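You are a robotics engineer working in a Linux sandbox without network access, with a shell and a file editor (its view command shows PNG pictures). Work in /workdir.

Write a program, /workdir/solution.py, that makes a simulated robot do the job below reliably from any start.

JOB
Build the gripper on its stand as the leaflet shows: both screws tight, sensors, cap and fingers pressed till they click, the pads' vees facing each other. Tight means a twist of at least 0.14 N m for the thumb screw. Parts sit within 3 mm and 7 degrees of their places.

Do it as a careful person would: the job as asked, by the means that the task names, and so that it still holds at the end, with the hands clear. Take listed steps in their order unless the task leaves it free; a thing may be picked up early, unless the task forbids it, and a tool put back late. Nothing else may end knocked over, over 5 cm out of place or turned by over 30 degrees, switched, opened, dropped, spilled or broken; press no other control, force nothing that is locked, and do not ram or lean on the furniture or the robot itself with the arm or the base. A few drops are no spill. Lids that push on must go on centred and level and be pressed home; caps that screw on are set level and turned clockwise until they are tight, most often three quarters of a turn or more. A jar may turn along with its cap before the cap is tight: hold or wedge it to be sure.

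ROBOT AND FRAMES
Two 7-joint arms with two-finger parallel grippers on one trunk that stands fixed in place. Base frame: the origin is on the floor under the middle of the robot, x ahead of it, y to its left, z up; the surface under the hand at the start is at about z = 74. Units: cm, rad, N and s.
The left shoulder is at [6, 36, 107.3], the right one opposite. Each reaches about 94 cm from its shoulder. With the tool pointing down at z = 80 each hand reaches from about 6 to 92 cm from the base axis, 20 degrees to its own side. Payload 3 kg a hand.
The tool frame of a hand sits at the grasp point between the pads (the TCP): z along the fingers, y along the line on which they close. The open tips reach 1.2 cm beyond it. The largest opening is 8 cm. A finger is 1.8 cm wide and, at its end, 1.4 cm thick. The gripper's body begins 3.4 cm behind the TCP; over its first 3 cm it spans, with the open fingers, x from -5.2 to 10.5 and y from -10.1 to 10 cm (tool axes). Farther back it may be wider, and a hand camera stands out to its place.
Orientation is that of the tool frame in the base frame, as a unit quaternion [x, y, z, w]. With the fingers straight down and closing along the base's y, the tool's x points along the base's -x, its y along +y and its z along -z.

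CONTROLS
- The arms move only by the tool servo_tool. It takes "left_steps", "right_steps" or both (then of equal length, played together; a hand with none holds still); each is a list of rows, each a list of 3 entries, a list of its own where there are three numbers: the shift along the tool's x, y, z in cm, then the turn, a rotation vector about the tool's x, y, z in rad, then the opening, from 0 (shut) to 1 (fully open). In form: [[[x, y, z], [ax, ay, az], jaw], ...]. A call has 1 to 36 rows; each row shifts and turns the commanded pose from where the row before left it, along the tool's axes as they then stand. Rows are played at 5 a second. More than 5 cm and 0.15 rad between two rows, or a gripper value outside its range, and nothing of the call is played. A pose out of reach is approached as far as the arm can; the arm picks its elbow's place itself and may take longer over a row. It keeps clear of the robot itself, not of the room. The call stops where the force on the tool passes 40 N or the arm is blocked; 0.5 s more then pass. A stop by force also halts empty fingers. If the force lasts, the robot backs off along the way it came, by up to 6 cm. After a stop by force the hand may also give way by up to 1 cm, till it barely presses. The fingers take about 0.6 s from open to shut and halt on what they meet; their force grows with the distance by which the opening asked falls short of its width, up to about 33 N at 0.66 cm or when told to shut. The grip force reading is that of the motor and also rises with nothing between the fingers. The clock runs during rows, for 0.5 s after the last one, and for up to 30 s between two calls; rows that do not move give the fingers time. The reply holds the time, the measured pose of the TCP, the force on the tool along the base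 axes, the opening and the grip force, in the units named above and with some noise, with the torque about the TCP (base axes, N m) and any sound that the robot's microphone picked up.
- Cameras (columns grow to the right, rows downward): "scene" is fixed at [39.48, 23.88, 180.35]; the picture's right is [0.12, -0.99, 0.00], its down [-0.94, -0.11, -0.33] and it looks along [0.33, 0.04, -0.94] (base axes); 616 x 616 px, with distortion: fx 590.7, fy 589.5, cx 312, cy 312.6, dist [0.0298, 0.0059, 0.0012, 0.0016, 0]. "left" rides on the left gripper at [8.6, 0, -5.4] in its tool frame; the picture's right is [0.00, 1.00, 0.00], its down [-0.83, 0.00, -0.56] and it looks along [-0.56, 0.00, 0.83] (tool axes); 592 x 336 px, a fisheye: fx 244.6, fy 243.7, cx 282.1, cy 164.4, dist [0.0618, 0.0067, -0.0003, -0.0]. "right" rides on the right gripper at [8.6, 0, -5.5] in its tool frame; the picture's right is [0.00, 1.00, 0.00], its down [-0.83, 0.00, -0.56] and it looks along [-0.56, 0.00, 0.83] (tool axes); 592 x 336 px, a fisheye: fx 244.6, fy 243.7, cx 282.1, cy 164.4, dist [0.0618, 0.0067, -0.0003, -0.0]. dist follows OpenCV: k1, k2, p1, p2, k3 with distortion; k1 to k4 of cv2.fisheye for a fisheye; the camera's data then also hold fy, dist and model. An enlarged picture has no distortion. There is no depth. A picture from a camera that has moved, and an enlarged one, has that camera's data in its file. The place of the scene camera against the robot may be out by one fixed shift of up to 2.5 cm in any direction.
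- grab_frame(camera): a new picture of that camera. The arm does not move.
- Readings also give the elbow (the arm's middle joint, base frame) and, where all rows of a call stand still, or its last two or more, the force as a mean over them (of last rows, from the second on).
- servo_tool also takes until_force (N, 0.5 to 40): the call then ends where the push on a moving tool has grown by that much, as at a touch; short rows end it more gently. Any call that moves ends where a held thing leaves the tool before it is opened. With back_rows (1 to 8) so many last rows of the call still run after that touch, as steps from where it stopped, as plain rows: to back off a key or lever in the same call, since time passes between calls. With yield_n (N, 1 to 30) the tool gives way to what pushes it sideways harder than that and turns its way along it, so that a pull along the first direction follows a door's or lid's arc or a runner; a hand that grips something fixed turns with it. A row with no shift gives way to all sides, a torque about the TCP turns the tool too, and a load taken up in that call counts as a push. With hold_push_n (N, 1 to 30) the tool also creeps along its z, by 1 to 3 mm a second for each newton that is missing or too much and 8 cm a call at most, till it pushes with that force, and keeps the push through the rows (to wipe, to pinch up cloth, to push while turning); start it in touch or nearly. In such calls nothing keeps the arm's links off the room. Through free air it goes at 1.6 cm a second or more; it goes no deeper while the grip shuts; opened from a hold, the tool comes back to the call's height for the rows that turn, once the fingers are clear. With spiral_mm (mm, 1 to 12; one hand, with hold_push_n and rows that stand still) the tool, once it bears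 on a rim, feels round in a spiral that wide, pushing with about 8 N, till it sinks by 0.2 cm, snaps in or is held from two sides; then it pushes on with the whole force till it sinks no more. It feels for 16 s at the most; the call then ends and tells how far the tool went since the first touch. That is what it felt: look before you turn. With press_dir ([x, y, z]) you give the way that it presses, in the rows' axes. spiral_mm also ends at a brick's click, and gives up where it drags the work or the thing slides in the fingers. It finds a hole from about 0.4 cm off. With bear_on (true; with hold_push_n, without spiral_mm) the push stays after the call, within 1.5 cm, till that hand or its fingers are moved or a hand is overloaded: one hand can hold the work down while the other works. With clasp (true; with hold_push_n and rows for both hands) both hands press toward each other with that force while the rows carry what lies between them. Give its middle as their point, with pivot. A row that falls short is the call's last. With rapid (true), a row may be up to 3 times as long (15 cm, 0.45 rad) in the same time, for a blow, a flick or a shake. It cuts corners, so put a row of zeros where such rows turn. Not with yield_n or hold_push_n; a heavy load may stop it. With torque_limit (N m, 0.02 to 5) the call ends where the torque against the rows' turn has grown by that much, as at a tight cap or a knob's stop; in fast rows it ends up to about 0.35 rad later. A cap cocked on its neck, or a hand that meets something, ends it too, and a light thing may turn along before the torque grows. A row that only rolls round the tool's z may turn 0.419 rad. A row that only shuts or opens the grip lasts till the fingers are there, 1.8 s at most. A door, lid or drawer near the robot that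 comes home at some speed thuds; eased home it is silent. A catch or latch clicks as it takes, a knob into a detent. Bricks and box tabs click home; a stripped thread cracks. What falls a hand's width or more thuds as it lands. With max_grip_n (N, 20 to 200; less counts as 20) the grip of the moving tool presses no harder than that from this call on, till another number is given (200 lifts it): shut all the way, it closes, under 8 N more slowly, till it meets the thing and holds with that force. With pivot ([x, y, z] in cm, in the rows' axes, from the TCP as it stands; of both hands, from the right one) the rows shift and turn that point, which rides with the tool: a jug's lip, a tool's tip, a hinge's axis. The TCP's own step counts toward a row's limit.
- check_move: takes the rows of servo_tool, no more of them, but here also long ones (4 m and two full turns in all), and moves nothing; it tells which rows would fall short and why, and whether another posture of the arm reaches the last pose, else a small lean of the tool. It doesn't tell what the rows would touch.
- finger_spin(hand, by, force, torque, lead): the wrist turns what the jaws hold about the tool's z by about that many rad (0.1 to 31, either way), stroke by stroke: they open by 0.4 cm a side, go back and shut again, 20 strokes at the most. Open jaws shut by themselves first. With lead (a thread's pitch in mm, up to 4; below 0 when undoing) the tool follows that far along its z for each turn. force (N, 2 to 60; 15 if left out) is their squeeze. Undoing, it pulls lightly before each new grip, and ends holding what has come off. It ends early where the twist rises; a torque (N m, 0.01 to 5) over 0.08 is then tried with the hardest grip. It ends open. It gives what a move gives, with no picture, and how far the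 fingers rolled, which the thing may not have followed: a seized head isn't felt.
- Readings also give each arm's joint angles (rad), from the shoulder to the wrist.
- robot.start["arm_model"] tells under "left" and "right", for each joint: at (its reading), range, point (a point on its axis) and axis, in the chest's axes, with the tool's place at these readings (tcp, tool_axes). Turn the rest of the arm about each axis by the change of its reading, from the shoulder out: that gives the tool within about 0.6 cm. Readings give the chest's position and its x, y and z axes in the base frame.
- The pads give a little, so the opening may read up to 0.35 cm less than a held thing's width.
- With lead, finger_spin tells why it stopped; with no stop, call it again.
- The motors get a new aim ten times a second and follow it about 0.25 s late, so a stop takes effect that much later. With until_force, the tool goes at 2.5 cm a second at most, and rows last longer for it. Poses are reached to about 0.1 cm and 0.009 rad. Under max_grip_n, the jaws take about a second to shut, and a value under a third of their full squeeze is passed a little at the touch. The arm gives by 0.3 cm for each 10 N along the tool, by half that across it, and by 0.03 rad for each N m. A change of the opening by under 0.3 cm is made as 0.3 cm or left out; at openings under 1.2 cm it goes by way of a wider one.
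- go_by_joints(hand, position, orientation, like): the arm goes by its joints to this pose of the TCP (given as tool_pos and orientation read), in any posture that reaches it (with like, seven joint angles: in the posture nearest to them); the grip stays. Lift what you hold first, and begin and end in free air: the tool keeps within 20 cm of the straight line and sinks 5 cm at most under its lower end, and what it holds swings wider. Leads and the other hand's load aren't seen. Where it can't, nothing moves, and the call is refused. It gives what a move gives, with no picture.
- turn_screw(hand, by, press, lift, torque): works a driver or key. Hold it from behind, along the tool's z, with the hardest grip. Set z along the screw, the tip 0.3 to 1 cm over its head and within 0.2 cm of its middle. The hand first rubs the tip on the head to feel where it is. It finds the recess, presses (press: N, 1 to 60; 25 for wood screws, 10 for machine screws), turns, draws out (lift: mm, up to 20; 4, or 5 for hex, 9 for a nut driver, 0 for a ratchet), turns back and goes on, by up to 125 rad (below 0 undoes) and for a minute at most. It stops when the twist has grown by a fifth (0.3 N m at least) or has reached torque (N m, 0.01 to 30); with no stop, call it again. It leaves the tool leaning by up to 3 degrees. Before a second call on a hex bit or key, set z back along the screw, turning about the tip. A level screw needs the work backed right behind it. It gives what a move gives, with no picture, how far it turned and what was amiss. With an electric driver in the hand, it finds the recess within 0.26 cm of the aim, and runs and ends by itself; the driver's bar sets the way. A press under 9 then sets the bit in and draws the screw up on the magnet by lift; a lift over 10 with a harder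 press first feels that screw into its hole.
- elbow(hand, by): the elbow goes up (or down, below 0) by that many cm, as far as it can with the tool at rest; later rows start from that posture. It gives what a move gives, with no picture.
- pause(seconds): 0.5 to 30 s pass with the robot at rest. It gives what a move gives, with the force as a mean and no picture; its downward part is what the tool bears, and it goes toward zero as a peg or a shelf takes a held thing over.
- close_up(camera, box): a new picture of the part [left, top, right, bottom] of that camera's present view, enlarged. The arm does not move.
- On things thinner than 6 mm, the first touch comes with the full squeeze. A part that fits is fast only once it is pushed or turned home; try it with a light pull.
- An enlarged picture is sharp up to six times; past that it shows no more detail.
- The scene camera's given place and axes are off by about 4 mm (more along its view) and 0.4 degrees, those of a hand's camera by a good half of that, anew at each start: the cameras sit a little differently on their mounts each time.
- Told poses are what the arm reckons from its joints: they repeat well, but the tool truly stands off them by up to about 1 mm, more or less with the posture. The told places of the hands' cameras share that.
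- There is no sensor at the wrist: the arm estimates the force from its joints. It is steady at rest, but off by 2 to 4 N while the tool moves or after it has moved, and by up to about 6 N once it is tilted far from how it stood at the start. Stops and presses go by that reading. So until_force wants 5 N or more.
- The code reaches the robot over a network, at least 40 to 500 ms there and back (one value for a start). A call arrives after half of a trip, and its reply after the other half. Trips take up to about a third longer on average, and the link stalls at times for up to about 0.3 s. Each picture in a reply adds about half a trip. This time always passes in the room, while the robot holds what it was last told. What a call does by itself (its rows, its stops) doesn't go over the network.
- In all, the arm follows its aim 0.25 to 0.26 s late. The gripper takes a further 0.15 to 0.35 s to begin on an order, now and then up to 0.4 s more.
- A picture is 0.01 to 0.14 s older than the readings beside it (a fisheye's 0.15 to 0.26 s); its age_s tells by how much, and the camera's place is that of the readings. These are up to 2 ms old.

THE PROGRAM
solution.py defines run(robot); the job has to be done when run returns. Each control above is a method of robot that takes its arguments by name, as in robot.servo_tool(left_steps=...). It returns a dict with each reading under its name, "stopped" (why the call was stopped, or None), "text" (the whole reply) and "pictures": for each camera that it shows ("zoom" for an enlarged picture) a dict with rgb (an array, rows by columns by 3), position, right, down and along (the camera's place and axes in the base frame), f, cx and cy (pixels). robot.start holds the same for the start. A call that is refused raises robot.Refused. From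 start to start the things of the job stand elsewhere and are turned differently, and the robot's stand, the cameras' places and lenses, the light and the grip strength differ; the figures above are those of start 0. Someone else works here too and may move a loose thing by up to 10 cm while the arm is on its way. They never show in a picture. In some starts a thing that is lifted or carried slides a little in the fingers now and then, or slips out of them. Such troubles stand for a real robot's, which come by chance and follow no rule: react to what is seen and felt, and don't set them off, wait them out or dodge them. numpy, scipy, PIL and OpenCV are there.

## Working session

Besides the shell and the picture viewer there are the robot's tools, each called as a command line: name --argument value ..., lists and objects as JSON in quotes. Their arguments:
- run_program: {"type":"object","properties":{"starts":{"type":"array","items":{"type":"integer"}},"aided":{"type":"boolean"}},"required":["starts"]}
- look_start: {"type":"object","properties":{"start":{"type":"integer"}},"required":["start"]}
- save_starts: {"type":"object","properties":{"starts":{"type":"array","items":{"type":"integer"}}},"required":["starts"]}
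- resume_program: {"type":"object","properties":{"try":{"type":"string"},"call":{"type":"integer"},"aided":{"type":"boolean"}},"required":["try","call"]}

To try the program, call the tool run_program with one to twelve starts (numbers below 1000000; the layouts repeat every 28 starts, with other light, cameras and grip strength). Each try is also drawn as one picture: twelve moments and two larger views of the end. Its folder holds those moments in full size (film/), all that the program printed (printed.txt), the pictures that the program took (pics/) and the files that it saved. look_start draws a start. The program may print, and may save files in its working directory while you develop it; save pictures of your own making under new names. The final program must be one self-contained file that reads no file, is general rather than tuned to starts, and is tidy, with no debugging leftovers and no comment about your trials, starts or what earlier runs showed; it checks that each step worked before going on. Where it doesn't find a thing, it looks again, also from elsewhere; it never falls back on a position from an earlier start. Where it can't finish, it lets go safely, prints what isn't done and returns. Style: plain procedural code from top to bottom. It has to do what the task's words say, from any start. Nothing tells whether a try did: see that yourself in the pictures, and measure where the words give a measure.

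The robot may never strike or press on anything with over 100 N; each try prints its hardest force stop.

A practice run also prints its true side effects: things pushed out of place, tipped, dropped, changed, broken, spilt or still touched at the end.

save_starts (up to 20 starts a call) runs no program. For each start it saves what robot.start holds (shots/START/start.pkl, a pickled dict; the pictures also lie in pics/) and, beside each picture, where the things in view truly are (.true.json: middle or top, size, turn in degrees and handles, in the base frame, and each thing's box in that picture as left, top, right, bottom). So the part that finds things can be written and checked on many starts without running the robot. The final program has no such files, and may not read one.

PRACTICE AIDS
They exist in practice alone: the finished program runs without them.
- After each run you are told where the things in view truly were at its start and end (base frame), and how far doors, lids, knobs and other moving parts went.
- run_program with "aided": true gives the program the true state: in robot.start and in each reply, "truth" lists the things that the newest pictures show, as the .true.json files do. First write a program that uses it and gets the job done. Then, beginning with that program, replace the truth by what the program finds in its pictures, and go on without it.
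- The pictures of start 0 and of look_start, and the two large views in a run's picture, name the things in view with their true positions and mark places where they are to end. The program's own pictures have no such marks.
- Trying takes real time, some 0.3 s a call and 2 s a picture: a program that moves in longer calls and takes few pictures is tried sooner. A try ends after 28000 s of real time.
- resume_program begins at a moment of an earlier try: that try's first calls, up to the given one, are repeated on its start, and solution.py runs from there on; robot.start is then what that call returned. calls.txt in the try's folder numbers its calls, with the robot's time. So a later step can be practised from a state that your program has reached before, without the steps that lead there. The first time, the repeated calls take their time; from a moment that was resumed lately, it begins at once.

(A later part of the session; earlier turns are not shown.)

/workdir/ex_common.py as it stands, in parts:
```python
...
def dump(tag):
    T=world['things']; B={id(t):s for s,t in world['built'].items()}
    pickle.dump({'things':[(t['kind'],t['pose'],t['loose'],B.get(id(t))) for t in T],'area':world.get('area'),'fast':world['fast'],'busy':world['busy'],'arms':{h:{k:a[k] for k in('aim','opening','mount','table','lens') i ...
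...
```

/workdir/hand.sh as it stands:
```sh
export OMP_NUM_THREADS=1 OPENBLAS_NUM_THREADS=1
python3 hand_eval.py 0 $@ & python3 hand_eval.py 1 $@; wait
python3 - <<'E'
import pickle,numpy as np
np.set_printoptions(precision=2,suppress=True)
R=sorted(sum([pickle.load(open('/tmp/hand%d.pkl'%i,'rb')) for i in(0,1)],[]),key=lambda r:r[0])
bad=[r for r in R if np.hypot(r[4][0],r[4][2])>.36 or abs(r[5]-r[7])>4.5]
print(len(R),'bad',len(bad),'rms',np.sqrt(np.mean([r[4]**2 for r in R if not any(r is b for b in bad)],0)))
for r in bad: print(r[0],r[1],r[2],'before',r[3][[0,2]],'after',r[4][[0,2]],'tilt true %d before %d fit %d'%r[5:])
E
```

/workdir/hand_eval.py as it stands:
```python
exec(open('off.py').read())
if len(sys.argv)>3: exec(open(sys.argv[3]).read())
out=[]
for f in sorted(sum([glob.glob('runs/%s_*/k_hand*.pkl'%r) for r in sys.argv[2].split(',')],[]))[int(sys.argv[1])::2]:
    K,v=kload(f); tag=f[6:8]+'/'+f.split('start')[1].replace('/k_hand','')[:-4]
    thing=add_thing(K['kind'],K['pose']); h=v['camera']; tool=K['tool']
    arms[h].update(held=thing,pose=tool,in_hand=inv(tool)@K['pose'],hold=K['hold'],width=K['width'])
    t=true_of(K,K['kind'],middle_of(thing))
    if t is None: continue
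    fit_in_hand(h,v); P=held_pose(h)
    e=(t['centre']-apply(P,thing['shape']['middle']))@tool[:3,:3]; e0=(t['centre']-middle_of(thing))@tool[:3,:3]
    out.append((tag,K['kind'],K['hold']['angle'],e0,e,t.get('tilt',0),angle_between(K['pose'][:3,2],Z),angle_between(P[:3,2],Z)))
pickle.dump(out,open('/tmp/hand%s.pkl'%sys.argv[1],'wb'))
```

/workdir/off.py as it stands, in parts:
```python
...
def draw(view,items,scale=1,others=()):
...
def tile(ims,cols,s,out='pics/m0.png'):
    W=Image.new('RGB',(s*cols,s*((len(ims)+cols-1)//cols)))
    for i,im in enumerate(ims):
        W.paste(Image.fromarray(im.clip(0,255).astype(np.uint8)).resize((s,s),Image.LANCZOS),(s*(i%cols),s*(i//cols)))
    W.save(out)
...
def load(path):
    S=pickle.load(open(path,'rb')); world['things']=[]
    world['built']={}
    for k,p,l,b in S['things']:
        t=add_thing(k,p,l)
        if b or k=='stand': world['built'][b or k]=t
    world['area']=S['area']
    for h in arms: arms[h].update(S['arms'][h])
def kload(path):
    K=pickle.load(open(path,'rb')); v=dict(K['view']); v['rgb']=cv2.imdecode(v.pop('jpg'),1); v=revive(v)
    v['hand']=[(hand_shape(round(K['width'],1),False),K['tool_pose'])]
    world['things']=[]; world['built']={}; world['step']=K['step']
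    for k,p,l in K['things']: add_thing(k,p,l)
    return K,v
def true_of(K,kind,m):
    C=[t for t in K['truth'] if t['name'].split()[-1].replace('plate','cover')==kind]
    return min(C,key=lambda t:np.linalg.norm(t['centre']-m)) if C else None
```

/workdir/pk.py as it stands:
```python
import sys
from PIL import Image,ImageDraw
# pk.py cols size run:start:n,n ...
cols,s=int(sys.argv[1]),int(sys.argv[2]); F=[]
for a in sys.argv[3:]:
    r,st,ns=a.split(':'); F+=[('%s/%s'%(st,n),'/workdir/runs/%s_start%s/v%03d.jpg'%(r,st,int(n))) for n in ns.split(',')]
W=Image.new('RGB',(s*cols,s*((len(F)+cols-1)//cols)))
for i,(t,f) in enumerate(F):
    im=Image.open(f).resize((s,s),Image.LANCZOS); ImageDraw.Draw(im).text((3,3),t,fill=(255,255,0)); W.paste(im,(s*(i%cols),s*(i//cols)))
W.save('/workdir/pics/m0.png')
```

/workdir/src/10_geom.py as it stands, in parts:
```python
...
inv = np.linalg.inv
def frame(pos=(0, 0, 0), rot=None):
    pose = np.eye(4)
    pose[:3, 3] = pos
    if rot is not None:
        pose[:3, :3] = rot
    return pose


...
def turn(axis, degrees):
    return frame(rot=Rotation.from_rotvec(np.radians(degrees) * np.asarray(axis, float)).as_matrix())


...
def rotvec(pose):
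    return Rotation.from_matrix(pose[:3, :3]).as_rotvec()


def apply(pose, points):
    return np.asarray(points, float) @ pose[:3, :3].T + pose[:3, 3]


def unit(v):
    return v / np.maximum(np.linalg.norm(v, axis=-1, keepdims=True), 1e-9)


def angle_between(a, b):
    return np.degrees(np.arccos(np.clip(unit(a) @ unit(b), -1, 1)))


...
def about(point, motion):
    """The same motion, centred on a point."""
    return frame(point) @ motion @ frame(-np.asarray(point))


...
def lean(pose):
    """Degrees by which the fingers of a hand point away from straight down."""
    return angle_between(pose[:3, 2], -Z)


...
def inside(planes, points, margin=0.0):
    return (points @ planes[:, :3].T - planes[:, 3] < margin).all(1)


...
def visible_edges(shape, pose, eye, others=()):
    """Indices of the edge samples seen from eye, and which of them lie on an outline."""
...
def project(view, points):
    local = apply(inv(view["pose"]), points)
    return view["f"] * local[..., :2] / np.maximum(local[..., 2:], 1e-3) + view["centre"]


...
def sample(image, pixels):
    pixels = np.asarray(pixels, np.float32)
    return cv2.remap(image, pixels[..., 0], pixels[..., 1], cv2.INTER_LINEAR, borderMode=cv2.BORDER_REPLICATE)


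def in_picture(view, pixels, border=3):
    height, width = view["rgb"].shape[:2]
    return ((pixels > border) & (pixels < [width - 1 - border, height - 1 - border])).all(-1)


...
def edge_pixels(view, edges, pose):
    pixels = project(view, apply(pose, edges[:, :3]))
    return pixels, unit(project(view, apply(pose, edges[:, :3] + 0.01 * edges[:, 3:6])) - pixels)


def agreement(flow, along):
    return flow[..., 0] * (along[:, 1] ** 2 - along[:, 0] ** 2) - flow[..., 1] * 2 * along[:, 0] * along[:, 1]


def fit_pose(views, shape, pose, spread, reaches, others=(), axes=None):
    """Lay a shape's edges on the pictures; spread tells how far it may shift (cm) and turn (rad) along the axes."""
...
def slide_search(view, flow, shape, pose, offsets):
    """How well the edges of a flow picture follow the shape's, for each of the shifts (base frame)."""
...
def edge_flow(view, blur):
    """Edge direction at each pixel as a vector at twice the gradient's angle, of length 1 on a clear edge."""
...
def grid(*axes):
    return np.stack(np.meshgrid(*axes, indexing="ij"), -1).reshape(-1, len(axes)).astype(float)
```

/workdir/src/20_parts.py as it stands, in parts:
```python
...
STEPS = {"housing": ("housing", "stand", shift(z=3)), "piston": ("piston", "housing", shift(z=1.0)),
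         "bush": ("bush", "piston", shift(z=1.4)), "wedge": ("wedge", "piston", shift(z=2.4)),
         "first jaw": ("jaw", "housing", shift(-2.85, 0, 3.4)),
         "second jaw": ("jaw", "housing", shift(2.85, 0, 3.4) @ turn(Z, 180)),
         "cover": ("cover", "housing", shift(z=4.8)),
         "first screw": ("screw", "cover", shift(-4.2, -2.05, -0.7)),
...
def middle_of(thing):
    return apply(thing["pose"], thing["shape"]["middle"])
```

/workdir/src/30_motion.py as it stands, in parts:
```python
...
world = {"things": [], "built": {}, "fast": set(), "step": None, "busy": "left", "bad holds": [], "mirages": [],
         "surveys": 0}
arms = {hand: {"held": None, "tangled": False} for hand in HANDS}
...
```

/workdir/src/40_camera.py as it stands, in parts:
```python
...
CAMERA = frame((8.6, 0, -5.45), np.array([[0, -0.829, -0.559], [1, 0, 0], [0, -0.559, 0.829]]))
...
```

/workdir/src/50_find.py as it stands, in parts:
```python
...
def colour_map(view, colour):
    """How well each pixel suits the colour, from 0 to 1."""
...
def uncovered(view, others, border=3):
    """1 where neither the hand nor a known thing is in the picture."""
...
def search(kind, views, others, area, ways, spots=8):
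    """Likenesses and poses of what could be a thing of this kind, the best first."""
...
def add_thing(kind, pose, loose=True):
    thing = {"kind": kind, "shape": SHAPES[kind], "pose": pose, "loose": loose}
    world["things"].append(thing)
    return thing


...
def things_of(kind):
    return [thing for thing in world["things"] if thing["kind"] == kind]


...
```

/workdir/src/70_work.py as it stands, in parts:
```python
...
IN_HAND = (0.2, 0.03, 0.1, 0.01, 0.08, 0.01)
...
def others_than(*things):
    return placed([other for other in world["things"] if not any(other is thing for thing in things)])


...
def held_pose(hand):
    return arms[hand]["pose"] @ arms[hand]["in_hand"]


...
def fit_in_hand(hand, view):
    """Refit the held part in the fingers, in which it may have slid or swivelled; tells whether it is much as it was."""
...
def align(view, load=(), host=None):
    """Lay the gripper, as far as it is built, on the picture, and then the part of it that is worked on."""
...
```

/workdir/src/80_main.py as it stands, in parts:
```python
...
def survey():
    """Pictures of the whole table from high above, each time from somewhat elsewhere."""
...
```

```bash
cd /workdir; cat > rel_eval.py <<'EOF'
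exec(open('off.py').read())
if len(sys.argv)>3: exec(open(sys.argv[3]).read())
out=[]
def rebuild():
    B={'stand':things_of('stand')[0]}; P={'stand':B['stand']['pose']}
    H=[t for t in things_of('housing') if not t['loose']]
    if H:
        B['housing']=H[0]
        for s,(k,h,seat) in list(STEPS.items())[1:]:
            if h in B:
                C=[t for t in things_of(k) if not t['loose'] and np.linalg.norm((t['pose']-B[h]['pose']@seat)[:3,3])<1.2]
                if C: B[s]=C[0]
    world['built']=B
for f in sorted(sum([glob.glob('runs/%s_*/k_hand*.pkl'%r) for r in sys.argv[2].split(',')],[]))[int(sys.argv[1])::2]:
    K,v=kload(f); tag=f[6:8]+'/'+f.split('start')[1].replace('/k_hand','')[:-4]; rebuild()
    thing=add_thing(K['kind'],K['pose']); h=v['camera']; tool=K['tool']
    arms[h].update(held=thing,pose=tool,in_hand=inv(tool)@K['pose'],hold=K['hold'],width=K['width'])
    t=true_of(K,K['kind'],middle_of(thing)); host=world['built'].get(STEPS[K['step']][1])
    if t is None or host is None or t.get('tilt',0)>2 or angle_between(K['pose'][:3,2],Z)>3: continue
    th=true_of(K,host['kind'],middle_of(host))
    if th is None: continue
    fit_in_hand(h,v); P=thing['pose']=held_pose(h); align(v,[thing],host)
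    a=unit((v['pose'][:3,3]-P[:3,3])*[1,1,0]) if lean(tool)<45 else unit(-tool[:3,2]*[1,1,0]); A=np.c_[a,np.cross(Z,a),Z]
    e=(t['centre']-apply(P,thing['shape']['middle']))@A; eh=(th['centre']-middle_of(host))@A
    ef=(t['centre']-thing['shape']['middle'][2]*Z-P[:3,3])@A
    out.append((tag,K['kind'],K['hold']['angle'],e,eh,ef,(t['centre']-apply(K['pose'],thing['shape']['middle']))@A))
pickle.dump(out,open('/tmp/rel%s.pkl'%sys.argv[1],'wb'))
EOF
cat > rel.sh <<'EOF'
export OMP_NUM_THREADS=1 OPENBLAS_NUM_THREADS=1
python3 rel_eval.py 0 $@ & python3 rel_eval.py 1 $@; wait
python3 - <<'E' | sed 's/0\././g; s/  */ /g'
import pickle,numpy as np
np.set_printoptions(precision=2,suppress=True)
R=sorted(sum([pickle.load(open('/tmp/rel%d.pkl'%i,'rb')) for i in(0,1)],[]),key=lambda r:r[0])
for k in dict.fromkeys(r[1] for r in R):
    S=[r for r in R if r[1]==k and abs(r[5]).max()<.6]; e,eh,ef,e0=[np.array([r[i] for r in S]) for i in(3,4,5,6)]
    print(k,len(S),'before',e0.mean(0),e0.std(0),'foot',ef.mean(0),'host',eh.mean(0),'REL',(ef-eh).mean(0)[:2],(ef-eh).std(0)[:2])
E
EOF
bash rel.sh 026,027
```

```text
piston 18 before [ .12 -.01 .03] [.04 .05 .03] foot [ .13 -.03 -.03] host [ .02 -.02 -.07] REL [ .12 -. ] [.05 .04]
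bush 31 before [ .05 -.01 -.05] [.07 .06 .07] foot [ .06 -.03 -.06] host [ . -.03 -.09] REL [.06 .01] [.08 .04]
wedge 20 before [.1 .02 .01] [.04 .04 .04] foot [ .1 . -. ] host [-.01 . -.08] REL [.11 . ] [.08 .04]
jaw 33 before [ .07 .01 -.04] [.07 .04 .07] foot [ .08 -.01 -.05] host [ .02 .01 -.09] REL [ .06 -.02] [.11 .06]
cover 16 before [ .11 .02 -.01] [.07 .04 .05] foot [ .05 .01 -.06] host [ .02 .01 -.09] REL [ .03 -.01] [.04 .03]
screw 31 before [-.03 .01 .09] [.06 .05 .06] foot [-.03 .02 .09] host [-.11 .03 -.11] REL [ .08 -. ] [.14 .06]
cap 10 before [ .02 -.02 -.08] [.07 .05 .11] foot [ .06 -.03 -.1 ] host [ .03 -.01 -.09] REL [ .02 -.02] [.04 .04]
sensor 29 before [ .04 -.01 .13] [.08 .03 .08] foot [-.05 -.01 .18] host [-.13 -. -.08] REL [ .08 -.01] [.06 .05]
finger 29 before [-.06 -. -.01] [.05 .05 .09] foot [-.11 -. .05] host [-.1 -. -.08] REL [-.02 -. ] [.09 .1 ]
pad 29 before [ .08 .03 -.06] [.06 .04 .11] foot [ .1 .04 -.08] host [ .06 . -.03] REL [.04 .04] [.19 .11]
```

```bash
cd /workdir; cat > t.py <<'EOF'
exec(open('off.py').read())
M={'left':[],'right':[]}
for f in glob.glob('runs/02[3-7]_*/state_*survey.pkl'):
    S=pickle.load(open(f,'rb'))
    for h in M:
        m=S['arms'][h]['mount']; M[h].append(np.r_[CAMERA[:3,:3]@m[:3,3],np.degrees(CAMERA[:3,:3]@rotvec(m))])
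for h in M: print(h,len(M[h]),np.mean(M[h],0),np.std(M[h],0))
import collections
Zs=collections.defaultdict(list)
for f in glob.glob('runs/027_start2[13]/k_seat*.pkl')[:]:
    K=pickle.load(open(f,'rb'))
    for t in K['truth']: Zs[t['name']].append(tuple(t.get('foot_top_z',())))
for k,v in Zs.items(): print(k,collections.Counter(v).most_common(3))
EOF
python3 t.py
```

```text
left 26 [-0.02 -0.   -0.14  0.04 -0.04 -0.03] [0.21 0.13 0.21 0.13 0.07 0.09]
right 26 [ 0.07  0.04 -0.14  0.04 -0.   -0.02] [0.28 0.13 0.27 0.11 0.07 0.08]
gripper housing [((77.0, 81.8), 36)]
steel piston [((78.0, 81.6), 34), ((74.0, 77.6), 2)]
brass bush [((79.4, 80.4), 32), ((74.0, 75.0), 4)]
red wedge [((80.4, 81.7), 30), ((74.0, 75.3), 6)]
base jaw [((80.4, 83.7), 54), ((74.0, 77.3), 18)]
orange vee pad [((74.0, 75.8), 66), ((87.0, 88.8), 6)]
cover plate [((81.8, 82.3), 24), ((74.0, 74.5), 12)]
blue finger [((73.7, 76.1), 58), ((82.4, 88.3), 10), ((82.5, 88.4), 4)]
thumb screw [((81.1, 85.0), 36), ((73.4, 76.1), 32), ((81.7, 85.6), 4)]
yellow sensor [((74.0, 75.3), 50), ((80.3, 84.1), 18), ((80.4, 84.2), 4)]
grease cap [((76.2, 77.8), 22), ((81.9, 83.5), 14)]
```

```bash
cd /workdir; python3 pk.py 3 420 027:20:47,48,49 027:18:63,10,11
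```

```text
(no output)
```

View /workdir/pics/m0.png

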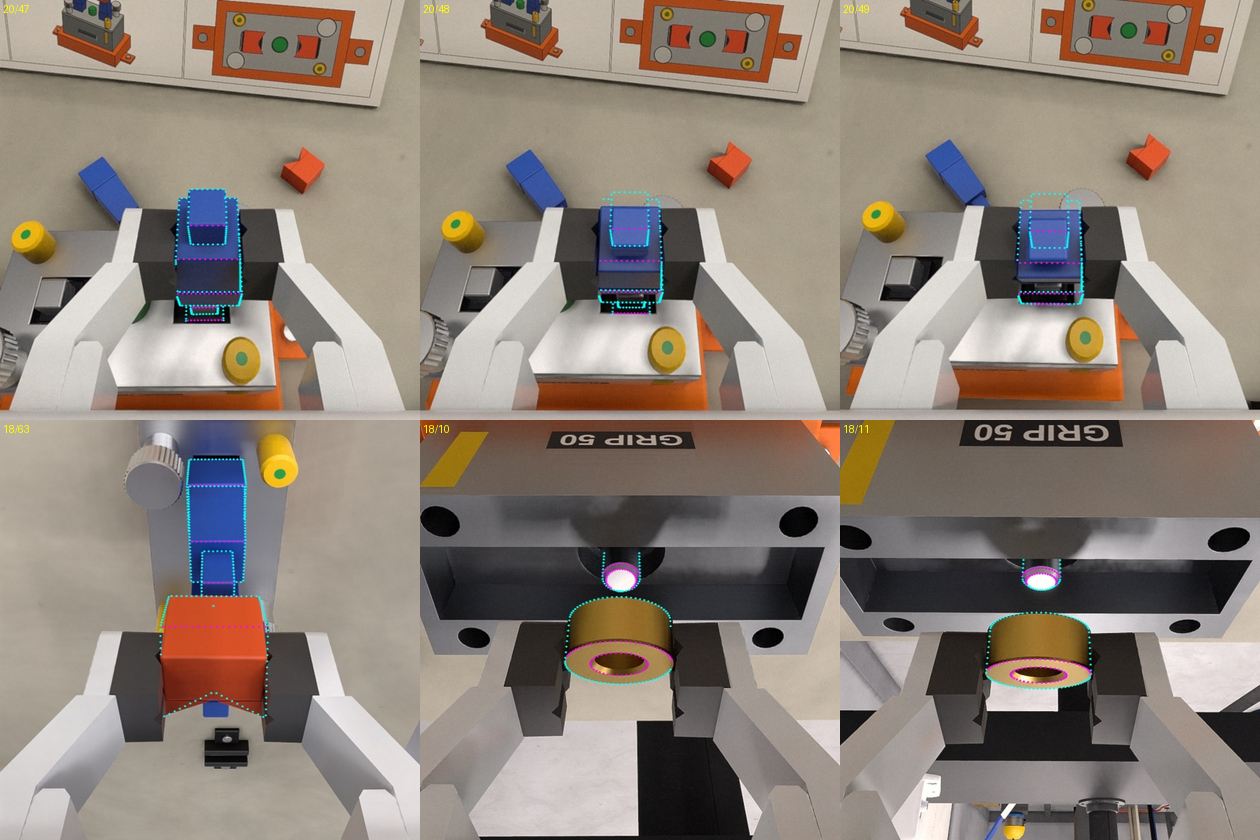

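```bash
cd /workdir; cat > pert_eval.py <<'EOF'
exec(open('off.py').read())
import os
if len(sys.argv)>3: exec(open(sys.argv[3]).read())
out=[]; G='/tmp/good%s.pkl'%sys.argv[1]; good=pickle.load(open(G,'rb')) if os.path.exists(G) else {}
for n,f in enumerate(sorted(sum([glob.glob('runs/%s_*/k_hand*.pkl'%r) for r in sys.argv[2].split(',')],[]))[int(sys.argv[1])::2]):
    K,v=kload(f); tag=f[6:8]+'/'+f.split('start')[1].replace('/k_hand','')[:-4]
    thing=add_thing(K['kind'],K['pose']); h=v['camera']; tool=K['tool']
    arms[h].update(held=thing,pose=tool,in_hand=inv(tool)@K['pose'],hold=K['hold'],width=K['width'])
    t=true_of(K,K['kind'],middle_of(thing))
    if t is None or t.get('tilt',0)>2 or angle_between(K['pose'][:3,2],Z)>3 or np.linalg.norm(t['centre']-middle_of(thing))>.35: continue
    if tag not in good: good[tag]=fit_pose([v],thing['shape'],K['pose'],(.1,.03,.1,.01,.02,.01),(8,6,4,3),others_than(thing),tool[:3,:3])
    R=np.random.default_rng(n)
    for k in range(2):
        d=R.uniform(-.7,.7,2)*(k==0); s=R.uniform(-25,25)*(k==1); pinch=apply(tool,.6*Z)
        arms[h]['in_hand']=inv(tool)@frame(tool[:3,:3]@[d[0],0,d[1]])@about(pinch,turn(tool[:3,1],s))@good[tag]
        fit_in_hand(h,v); P=held_pose(h)
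        out.append((tag,K['kind'],k,d,s,(P-good[tag])[:3,3],angle_between(P[:3,2],good[tag][:3,2])))
pickle.dump(out,open('/tmp/pert%s.pkl'%sys.argv[1],'wb')); pickle.dump(good,open(G,'wb'))
EOF
cat > pert.sh <<'EOF'
export OMP_NUM_THREADS=1 OPENBLAS_NUM_THREADS=1
python3 pert_eval.py 0 $@ & python3 pert_eval.py 1 $@; wait
python3 - <<'E' | sed 's/0\././g; s/  */ /g'
import pickle,numpy as np
np.set_printoptions(precision=2,suppress=True)
R=sorted(sum([pickle.load(open('/tmp/pert%d.pkl'%i,'rb')) for i in(0,1)],[]),key=lambda r:r[0])
line=''
for k in dict.fromkeys(r[1] for r in R):
    line+='%s'%k
    for m in(0,1):
        S=[r for r in R if r[1]==k and r[2]==m]; line+=' %d/%d'%(sum(np.hypot(*r[5][:2])>.35 or r[6]>5 for r in S),len(S))
    line+=' | '
print(line,'ALL',sum(np.hypot(*r[5][:2])>.35 or r[6]>5 for r in R))
E
EOF
time bash pert.sh 026,027
cat > var1.py <<'EOF'
def edge_colours(view, shape, pose, index):
    """How well the picture's colour suits the shape just inside each of these edge samples."""
    edges = shape["edges"][index]
    inner = edges[:, :3] - 0.07 * (edges[:, 6:9] + edges[:, 9:12])
    suits = np.ones(len(index))
    for solid in shape["solids"]:
        own = inside(solid["planes"], inner)
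        if own.any():
            suits[own] = sample(colour_map(view, solid["colour"]), project(view, apply(pose, inner[own]))[None])[0]
    return suits
def edge_support(view, shape, pose, others=(), blur=1.0):
    index, outline = visible_edges(shape, pose, view["pose"][:3, 3], others)
    pixels, along = edge_pixels(view, shape["edges"][index], pose)
    weights = np.where(outline, 1.0, 0.5) * shape["edges"][index, 12] * in_picture(view, pixels)
    if not weights.any():
        return 0.0, 0.0
    agree = np.clip(agreement(sample(edge_flow(view, blur), pixels[None]), along)[0], -0.3, 1)
    agree = agree - CW * (1 - edge_colours(view, shape, pose, index))
    return agree * (1 + 0.5 * shape["drawn"][index]) @ weights / weights.sum(), weights.sum()
import os
CW=float(os.environ.get('CW',.5)); NH=int(os.environ.get('NH',5)); BL=int(os.environ.get('BL',3)); MG=float(os.environ.get('MG',.06)); PR=float(os.environ.get('PR',.12))
def fit_in_hand(hand, view):
    arm = arms[hand]
    thing, tool, before = arm["held"], arm["pose"], held_pose(hand)
    shape, hiding, pinch = thing["shape"], others_than(thing), apply(tool, 0.7 * Z)
    offsets = grid(np.arange(-1, 1.01, 0.08), [0], np.arange(-1, 1.01, 0.08)) @ tool[:3, :3].T
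    flow = edge_flow(view, BL) * uncovered(view, [], 1)[..., None]
    guesses = []
    for swivel in range(-48, 49, 4):
        guess = about(pinch, turn(tool[:3, 1], swivel)) @ before
        scores = slide_search(view, flow, shape, guess, offsets) - 0.1 * np.linalg.norm(offsets, axis=1)
        guesses.append((scores.max(), frame(offsets[np.argmax(scores)]) @ guess))
    guesses = [max(guesses[k:k + 5 if NH==5 else k+2], key=lambda guess: guess[0])[1] for k in range(0, 25, 5 if NH==5 else 2)]
    fits = [fit_pose([view], shape, guess, IN_HAND, (8, 6, 4, 3), hiding, tool[:3, :3]) for guess in [before] + guesses]
    supports = [edge_support(view, shape, fit, view["hand"]) for fit in fits]
    changes = [np.linalg.norm(apply(fit @ inv(before), pinch) - pinch) + np.linalg.norm(rotvec(fit @ inv(before)))
               for fit in fits]
    merits = [support * min(length / supports[0][1], 1) - PR * change for change, (support, length) in zip(changes, supports)]
    merits[0] += MG
    choice = np.argmax(merits)
    pose = fits[choice]
    middle = apply(before, shape["middle"])
    slid, ray = apply(pose, shape["middle"]) - middle, unit(middle - view["pose"][:3, 3])
    if abs(slid @ ray) < 0.35 and np.linalg.norm(np.cross(slid, ray)) < 0.15 and shape["radius"] < 3:
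        pose = frame(-(slid @ ray) * ray) @ pose
    arm["in_hand"] = inv(tool) @ pose
    return changes[choice] < 0.45
EOF
time bash pert.sh 026,027 var1.py; CW=0 bash pert.sh 026,027 var1.py;  bash hand.sh 026,027 var1.py
```

```text
housing 0/18 0/18 | piston 8/18 0/18 | bush 13/30 2/30 | wedge 6/20 8/20 | jaw 8/32 1/32 | cover 0/16 0/16 | screw 14/31 16/31 | cap 4/10 6/10 | sensor 19/30 19/30 | finger 7/29 9/29 | pad 11/27 7/27 | ALL 158
housing 0/18 0/18 | piston 2/18 0/18 | bush 14/30 2/30 | wedge 4/20 0/20 | jaw 2/32 2/32 | cover 0/16 0/16 | screw 17/31 14/31 | cap 5/10 3/10 | sensor 10/30 9/30 | finger 2/29 3/29 | pad 1/27 3/27 | ALL 93
housing 0/18 0/18 | piston 1/18 0/18 | bush 14/30 2/30 | wedge 4/20 2/20 | jaw 3/32 0/32 | cover 0/16 0/16 | screw 17/31 14/31 | cap 5/10 3/10 | sensor 12/30 9/30 | finger 2/29 2/29 | pad 1/27 3/27 | ALL 94
284 bad 17 rms [0.13 0.06 0.08]
26/10_218_36 cap -7 before [-0.03 -0.02] after [ 0.4  -0.15] tilt true 2 before 0 fit 2
26/10_267_44 sensor 70 before [ 0.03 -0.05] after [ 0.02 -0.06] tilt true 7 before 0 fit 0
26/10_272_45 sensor 70 before [ 0.05 -0.1 ] after [ 0.03 -0.13] tilt true 7 before 0 fit 1
26/11_143_24 screw 66 before [-0.03 -0.04] after [ 0.31 -0.9 ] tilt true 1 before 0 fit 16
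26/12_153_25 screw 66 before [0.17 0.  ] after [ 0.28 -0.35] tilt true 1 before 0 fit 5
26/13_144_24 screw 66 before [0.07 0.03] after [ 0.36 -0.59] tilt true 1 before 0 fit 8
26/7_330_62 cap 0 before [0.03 0.24] after [0.02 0.22] tilt true 6 before 0 fit 1
26/9_120_20 wedge 0 before [ 0.07 -0.01] after [ 0.37 -0.02] tilt true 0 before 0 fit 2
26/9_282_48 sensor 76 before [ 0.27 -0.27] after [ 0.33 -0.81] tilt true 0 before 0 fit 19
27/14_158_26 screw 66 before [ 0.1  -0.04] after [ 0.44 -0.72] tilt true 1 before 0 fit 7
27/16_164_26 screw 60 before [ 0.04 -0.05] after [ 0.4  -0.34] tilt true 1 before 0 fit 1
27/16_201_31 screw 73 before [-0.02 -0.02] after [ 0.49 -0.86] tilt true 1 before 0 fit 12
27/16_277_45 sensor 70 before [-0.1  -0.69] after [-0.07 -0.65] tilt true 22 before 0 fit 0
27/16_283_46 sensor 70 before [-0.02 -0.68] after [-0.03 -0.69] tilt true 22 before 0 fit 1
27/16_289_47 sensor 70 before [-0.01 -0.66] after [ 0.01 -0.63] tilt true 21 before 0 fit 0
27/18_070_9 bush 0 before [0.22 0.01] after [ 0.63 -0.32] tilt true 15 before 0 fit 11
27/20_293_47 finger 74 before [-0.06  0.05] after [0.05 0.02] tilt true 8 before 0 fit 2
real	0m24.224s
user	0m46.637s
sys	0m0.605s

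real	0m45.393s
user	1m28.035s
sys	0m0.379s
```

```bash
cd /workdir; python3 - <<'EOF' | sed 's/0\././g'
import glob,re
import numpy as np
n=0
for f in sorted(glob.glob('/workdir/runs/02[3-7]_*/log.txt')):
    st=f.split('runs/0')[1].split('/')[0].replace('_start','/'); first=False
    for l in open(f):
        w=l.split()
        if '>>' in l and 'moving' not in l: kind=w[2]; ang=l.split()[-1].strip(')'); first=True
        m=re.search(r'in hand \[(.*?)\] ray (\S+) (\S+) \((.*?)\) TRUE \(\[(.*?)\] (\d+)',l)
        if m and first:
            first=False; n+=1
            a,b=[np.array([float(x) for x in m[i].split()]) for i in(1,5)]
            if np.hypot(b[0]-.08,b[2])>.28 or int(m[6])>3: print(st,kind,ang,'true',b[[0,2]],m[6],'fit',a[[0,2]],m[3])
print(n)
EOF
MG=.1 PR=.15 CW=0 bash pert.sh 026,027 var1.py; MG=.1 PR=.15 CW=0 bash hand.sh 026,027 var1.py
```

```text
23/0 pad 0 true [.06 .06] 179 fit [-.03 -.02] 1.26
23/3 jaw 0 true [.04 .81] 2 fit [-.04  .68] -1.76
23/3 finger 73 true [-.21  .15] 1 fit [-.42  .1 ] .46
23/8 cap -7 true [.1  .06] 5 fit [-.05  .04] 2.04
26/10 finger 73 true [-.22  .1 ] 1 fit [-.22  .07] 1.24
26/11 pad 0 true [.03 .35] 0 fit [.07 .16] 1.57
26/12 cap 0 true [.   .29] 2 fit [-.07  .08] -1.08
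26/7 cap 0 true [-.01  .31] 4 fit [.04 .04] -2.40
26/9 sensor 76 true [ .27 -.27] 0 fit [-.22 -.13] -.85
27/18 housing 0 true [.02 .66] 0 fit [.02 .5 ] -.16
27/18 bush 0 true [-.04  .35] 0 fit [-.03  .24] .54
27/18 jaw 0 true [.14 .34] 0 fit [.07 .26] .43
27/18 pad 0 true [.1  .52] 1 fit [.27 .24] -25.35
347
housing 0/18 0/18 | piston 1/18 0/18 | bush 14/30 2/30 | wedge 4/20 3/20 | jaw 4/32 3/32 | cover 0/16 0/16 | screw 17/31 14/31 | cap 5/10 6/10 | sensor 10/30 9/30 | finger 4/29 5/29 | pad 1/27 6/27 | ALL 108
284 bad 16 rms [0.13 0.06 0.08]
26/10_218_36 cap -7 before [-0.03 -0.02] after [ 0.4  -0.15] tilt true 2 before 0 fit 2
26/10_267_44 sensor 70 before [ 0.03 -0.05] after [ 0.02 -0.06] tilt true 7 before 0 fit 0
26/10_272_45 sensor 70 before [ 0.05 -0.1 ] after [ 0.03 -0.13] tilt true 7 before 0 fit 1
26/11_143_24 screw 66 before [-0.03 -0.04] after [ 0.31 -0.9 ] tilt true 1 before 0 fit 16
26/12_153_25 screw 66 before [0.17 0.  ] after [ 0.28 -0.35] tilt true 1 before 0 fit 5
26/13_144_24 screw 66 before [0.07 0.03] after [ 0.36 -0.59] tilt true 1 before 0 fit 8
26/7_330_62 cap 0 before [0.03 0.24] after [0.02 0.22] tilt true 6 before 0 fit 1
26/9_120_20 wedge 0 before [ 0.07 -0.01] after [ 0.37 -0.02] tilt true 0 before 0 fit 2
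26/9_282_48 sensor 76 before [ 0.27 -0.27] after [ 0.29 -0.23] tilt true 0 before 0 fit 5
27/14_158_26 screw 66 before [ 0.1  -0.04] after [ 0.44 -0.72] tilt true 1 before 0 fit 7
27/16_277_45 sensor 70 before [-0.1  -0.69] after [-0.07 -0.65] tilt true 22 before 0 fit 0
27/16_283_46 sensor 70 before [-0.02 -0.68] after [-0.03 -0.69] tilt true 22 before 0 fit 1
27/16_289_47 sensor 70 before [-0.01 -0.66] after [ 0.01 -0.63] tilt true 21 before 0 fit 0
27/18_070_9 bush 0 before [0.22 0.01] after [ 0.63 -0.32] tilt true 15 before 0 fit 11
27/20_293_47 finger 74 before [-0.06  0.05] after [0.05 0.02] tilt true 8 before 0 fit 2
27/20_299_48 finger 74 before [0.11 0.11] after [0.14 0.15] tilt true 13 before 0 fit 0
```

```bash
cd /workdir; sed -i 's/d=R.uniform(-.7,.7,2)\*(k==0)/d=np.array([R.normal(0,.07),-R.uniform(.2,.9)])*(k==0)/' pert_eval.py; cat > var1.py <<'EOF'
import os
E=lambda k,d:float(os.environ.get(k,d))
BL=int(E('BL',3)); MG=E('MG',.08); PR=E('PR',.1); PX=E('PX',.4); PS=E('PS',.15)
IN_HAND=(E('SX',.03),.03,E('SZ',.08),.01,E('SR',.05),.01)
def fit_in_hand(hand, view):
    arm = arms[hand]
    thing, tool, before = arm["held"], arm["pose"], held_pose(hand)
    shape, pinch = thing["shape"], apply(tool, 0.7 * Z)
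    slides = grid(np.arange(-0.6, 0.61, 0.1), [0], np.arange(-0.6, 1.21, 0.05))
    flow = edge_flow(view, BL) * uncovered(view, [], 1)[..., None]
    guesses = []
    for swivel in range(-48, 49, 4):
        guess = about(pinch, turn(tool[:3, 1], swivel)) @ before
        scores = slide_search(view, flow, shape, guess, slides @ tool[:3, :3].T) - np.abs(slides) @ [PX, 0, PR]
        guesses.append((scores.max(), frame(tool[:3, :3] @ slides[np.argmax(scores)]) @ guess))
    guesses = [before] + [max(guesses[k:k + 5], key=lambda guess: guess[0])[1] for k in range(0, 25, 5)]
    fits = [fit_pose([view], shape, guess, IN_HAND, (8, 6, 4, 3), others_than(thing), tool[:3, :3]) for guess in guesses]
    supports, lengths = np.array([edge_support(view, shape, fit, view["hand"]) for fit in fits]).T
    changes = np.array([np.abs((apply(fit @ inv(before), pinch) - pinch) @ tool[:3, :3]) @ [PX, 0, PR]
                        + PS * np.linalg.norm(rotvec(fit @ inv(before))) for fit in fits])
    merits = supports * np.minimum(lengths / lengths[0], 1) - changes
    choice = np.argmax(merits) if merits.max() > merits[0] + MG else 0
    arm["in_hand"] = inv(tool) @ fits[choice]
    return changes[choice] < 0.45
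EOF
bash pert.sh 026,027;  bash pert.sh 026,027 var1.py; bash hand.sh 026,027 var1.py; bash rel.sh 026,027 var1.py
```

```text
housing 0/18 0/18 | piston 1/18 0/18 | bush 3/30 2/30 | wedge 8/20 8/20 | jaw 2/32 1/32 | cover 0/16 0/16 | screw 23/31 16/31 | cap 4/10 5/10 | sensor 17/30 21/30 | finger 14/29 10/29 | pad 3/27 7/27 | ALL 145
housing 0/18 0/18 | piston 0/18 0/18 | bush 0/30 0/30 | wedge 3/20 5/20 | jaw 1/32 1/32 | cover 0/16 0/16 | screw 19/31 17/31 | cap 1/10 3/10 | sensor 10/30 10/30 | finger 3/29 1/29 | pad 1/27 0/27 | ALL 75
284 bad 12 rms [0.11 0.06 0.09]
26/10_218_36 cap -7 before [-0.03 -0.02] after [0.05 0.12] tilt true 2 before 0 fit 11
26/10_267_44 sensor 70 before [ 0.03 -0.05] after [ 0.03 -0.08] tilt true 7 before 0 fit 1
26/10_272_45 sensor 70 before [ 0.05 -0.1 ] after [ 0.05 -0.14] tilt true 7 before 0 fit 1
26/11_168_28 screw 73 before [-0.05 -0.05] after [-0.13 -0.55] tilt true 1 before 0 fit 13
26/6_155_25 screw 60 before [0.09 0.  ] after [-0.04 -0.35] tilt true 1 before 0 fit 11
26/7_330_62 cap 0 before [0.03 0.24] after [0.03 0.21] tilt true 6 before 0 fit 1
26/9_282_48 sensor 76 before [ 0.27 -0.27] after [0.32 0.03] tilt true 0 before 0 fit 5
27/14_158_26 screw 66 before [ 0.1  -0.04] after [ 0.07 -0.4 ] tilt true 1 before 0 fit 5
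27/16_277_45 sensor 70 before [-0.1  -0.69] after [-0.1  -0.69] tilt true 22 before 0 fit 0
27/16_283_46 sensor 70 before [-0.02 -0.68] after [-0.02 -0.7 ] tilt true 22 before 0 fit 0
27/16_289_47 sensor 70 before [-0.01 -0.66] after [-0.   -0.65] tilt true 21 before 0 fit 0
27/20_299_48 finger 74 before [0.11 0.11] after [0.11 0.16] tilt true 13 before 0 fit 0
piston 18 before [ .12 -.01 .03] [.04 .05 .03] foot [ .13 -.03 -.05] host [ .02 -.02 -.07] REL [ .12 -. ] [.06 .04]
bush 31 before [ .05 -.01 -.05] [.07 .06 .07] foot [ .05 -.03 -.06] host [ . -.03 -.09] REL [.05 . ] [.09 .04]
wedge 20 before [.1 .02 .01] [.04 .04 .04] foot [ .09 . -.01] host [-.01 . -.08] REL [.1 . ] [.08 .04]
jaw 33 before [ .07 .01 -.04] [.07 .04 .07] foot [ .07 -.01 -.06] host [ .02 . -.09] REL [ .05 -.02] [.09 .06]
cover 16 before [ .11 .02 -.01] [.07 .04 .05] foot [ .07 .01 -.03] host [ .02 .01 -.09] REL [ .06 -. ] [.05 .02]
screw 29 before [-.03 .01 .09] [.06 .05 .06] foot [.01 .03 .1 ] host [-.12 .03 -.11] REL [.13 . ] [.14 .06]
cap 10 before [ .02 -.02 -.08] [.07 .05 .11] foot [ .05 -.03 -.11] host [ .03 -.01 -.09] REL [ .02 -.02] [.07 .04]
sensor 31 before [ .04 -.01 .13] [.08 .03 .08] foot [-.05 -.01 .12] host [-.13 -. -.08] REL [ .08 -.01] [.08 .05]
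finger 29 before [-.06 -. -.01] [.05 .05 .09] foot [-.12 . -.02] host [-.1 . -.08] REL [-.02 -. ] [.08 .1 ]
pad 29 before [ .08 .03 -.06] [.06 .04 .11] foot [ .08 .04 -.09] host [ .06 . -.03] REL [.02 .04] [.19 .11]
```

```bash
cd /workdir; cat > t.py <<'EOF'
exec(open('off.py').read()); exec(open('var1.py').read())
ims=[]
for f in ['026_start11/k_hand_168_28','026_start6/k_hand_155_25','027_start14/k_hand_158_26','026_start10/k_hand_218_36']:
    K,v=kload('runs/%s.pkl'%f); thing=add_thing(K['kind'],K['pose']); h=v['camera']; tool=K['tool']; sh=thing['shape']
    arms[h].update(held=thing,pose=tool,in_hand=inv(tool)@K['pose'],hold=K['hold'],width=K['width'])
    fit_in_hand(h,v); c=project(v,middle_of(thing)).astype(int)
    ims.append([draw(v,[(sh,p)],2,v['hand'])[2*c[1]-170:2*c[1]+170,2*c[0]-170:2*c[0]+170] for p in(K['pose'],held_pose(h))])
tile([i[0] for i in ims]+[i[1] for i in ims],4,320)
EOF
python3 t.py
```

```text
(no output)
```

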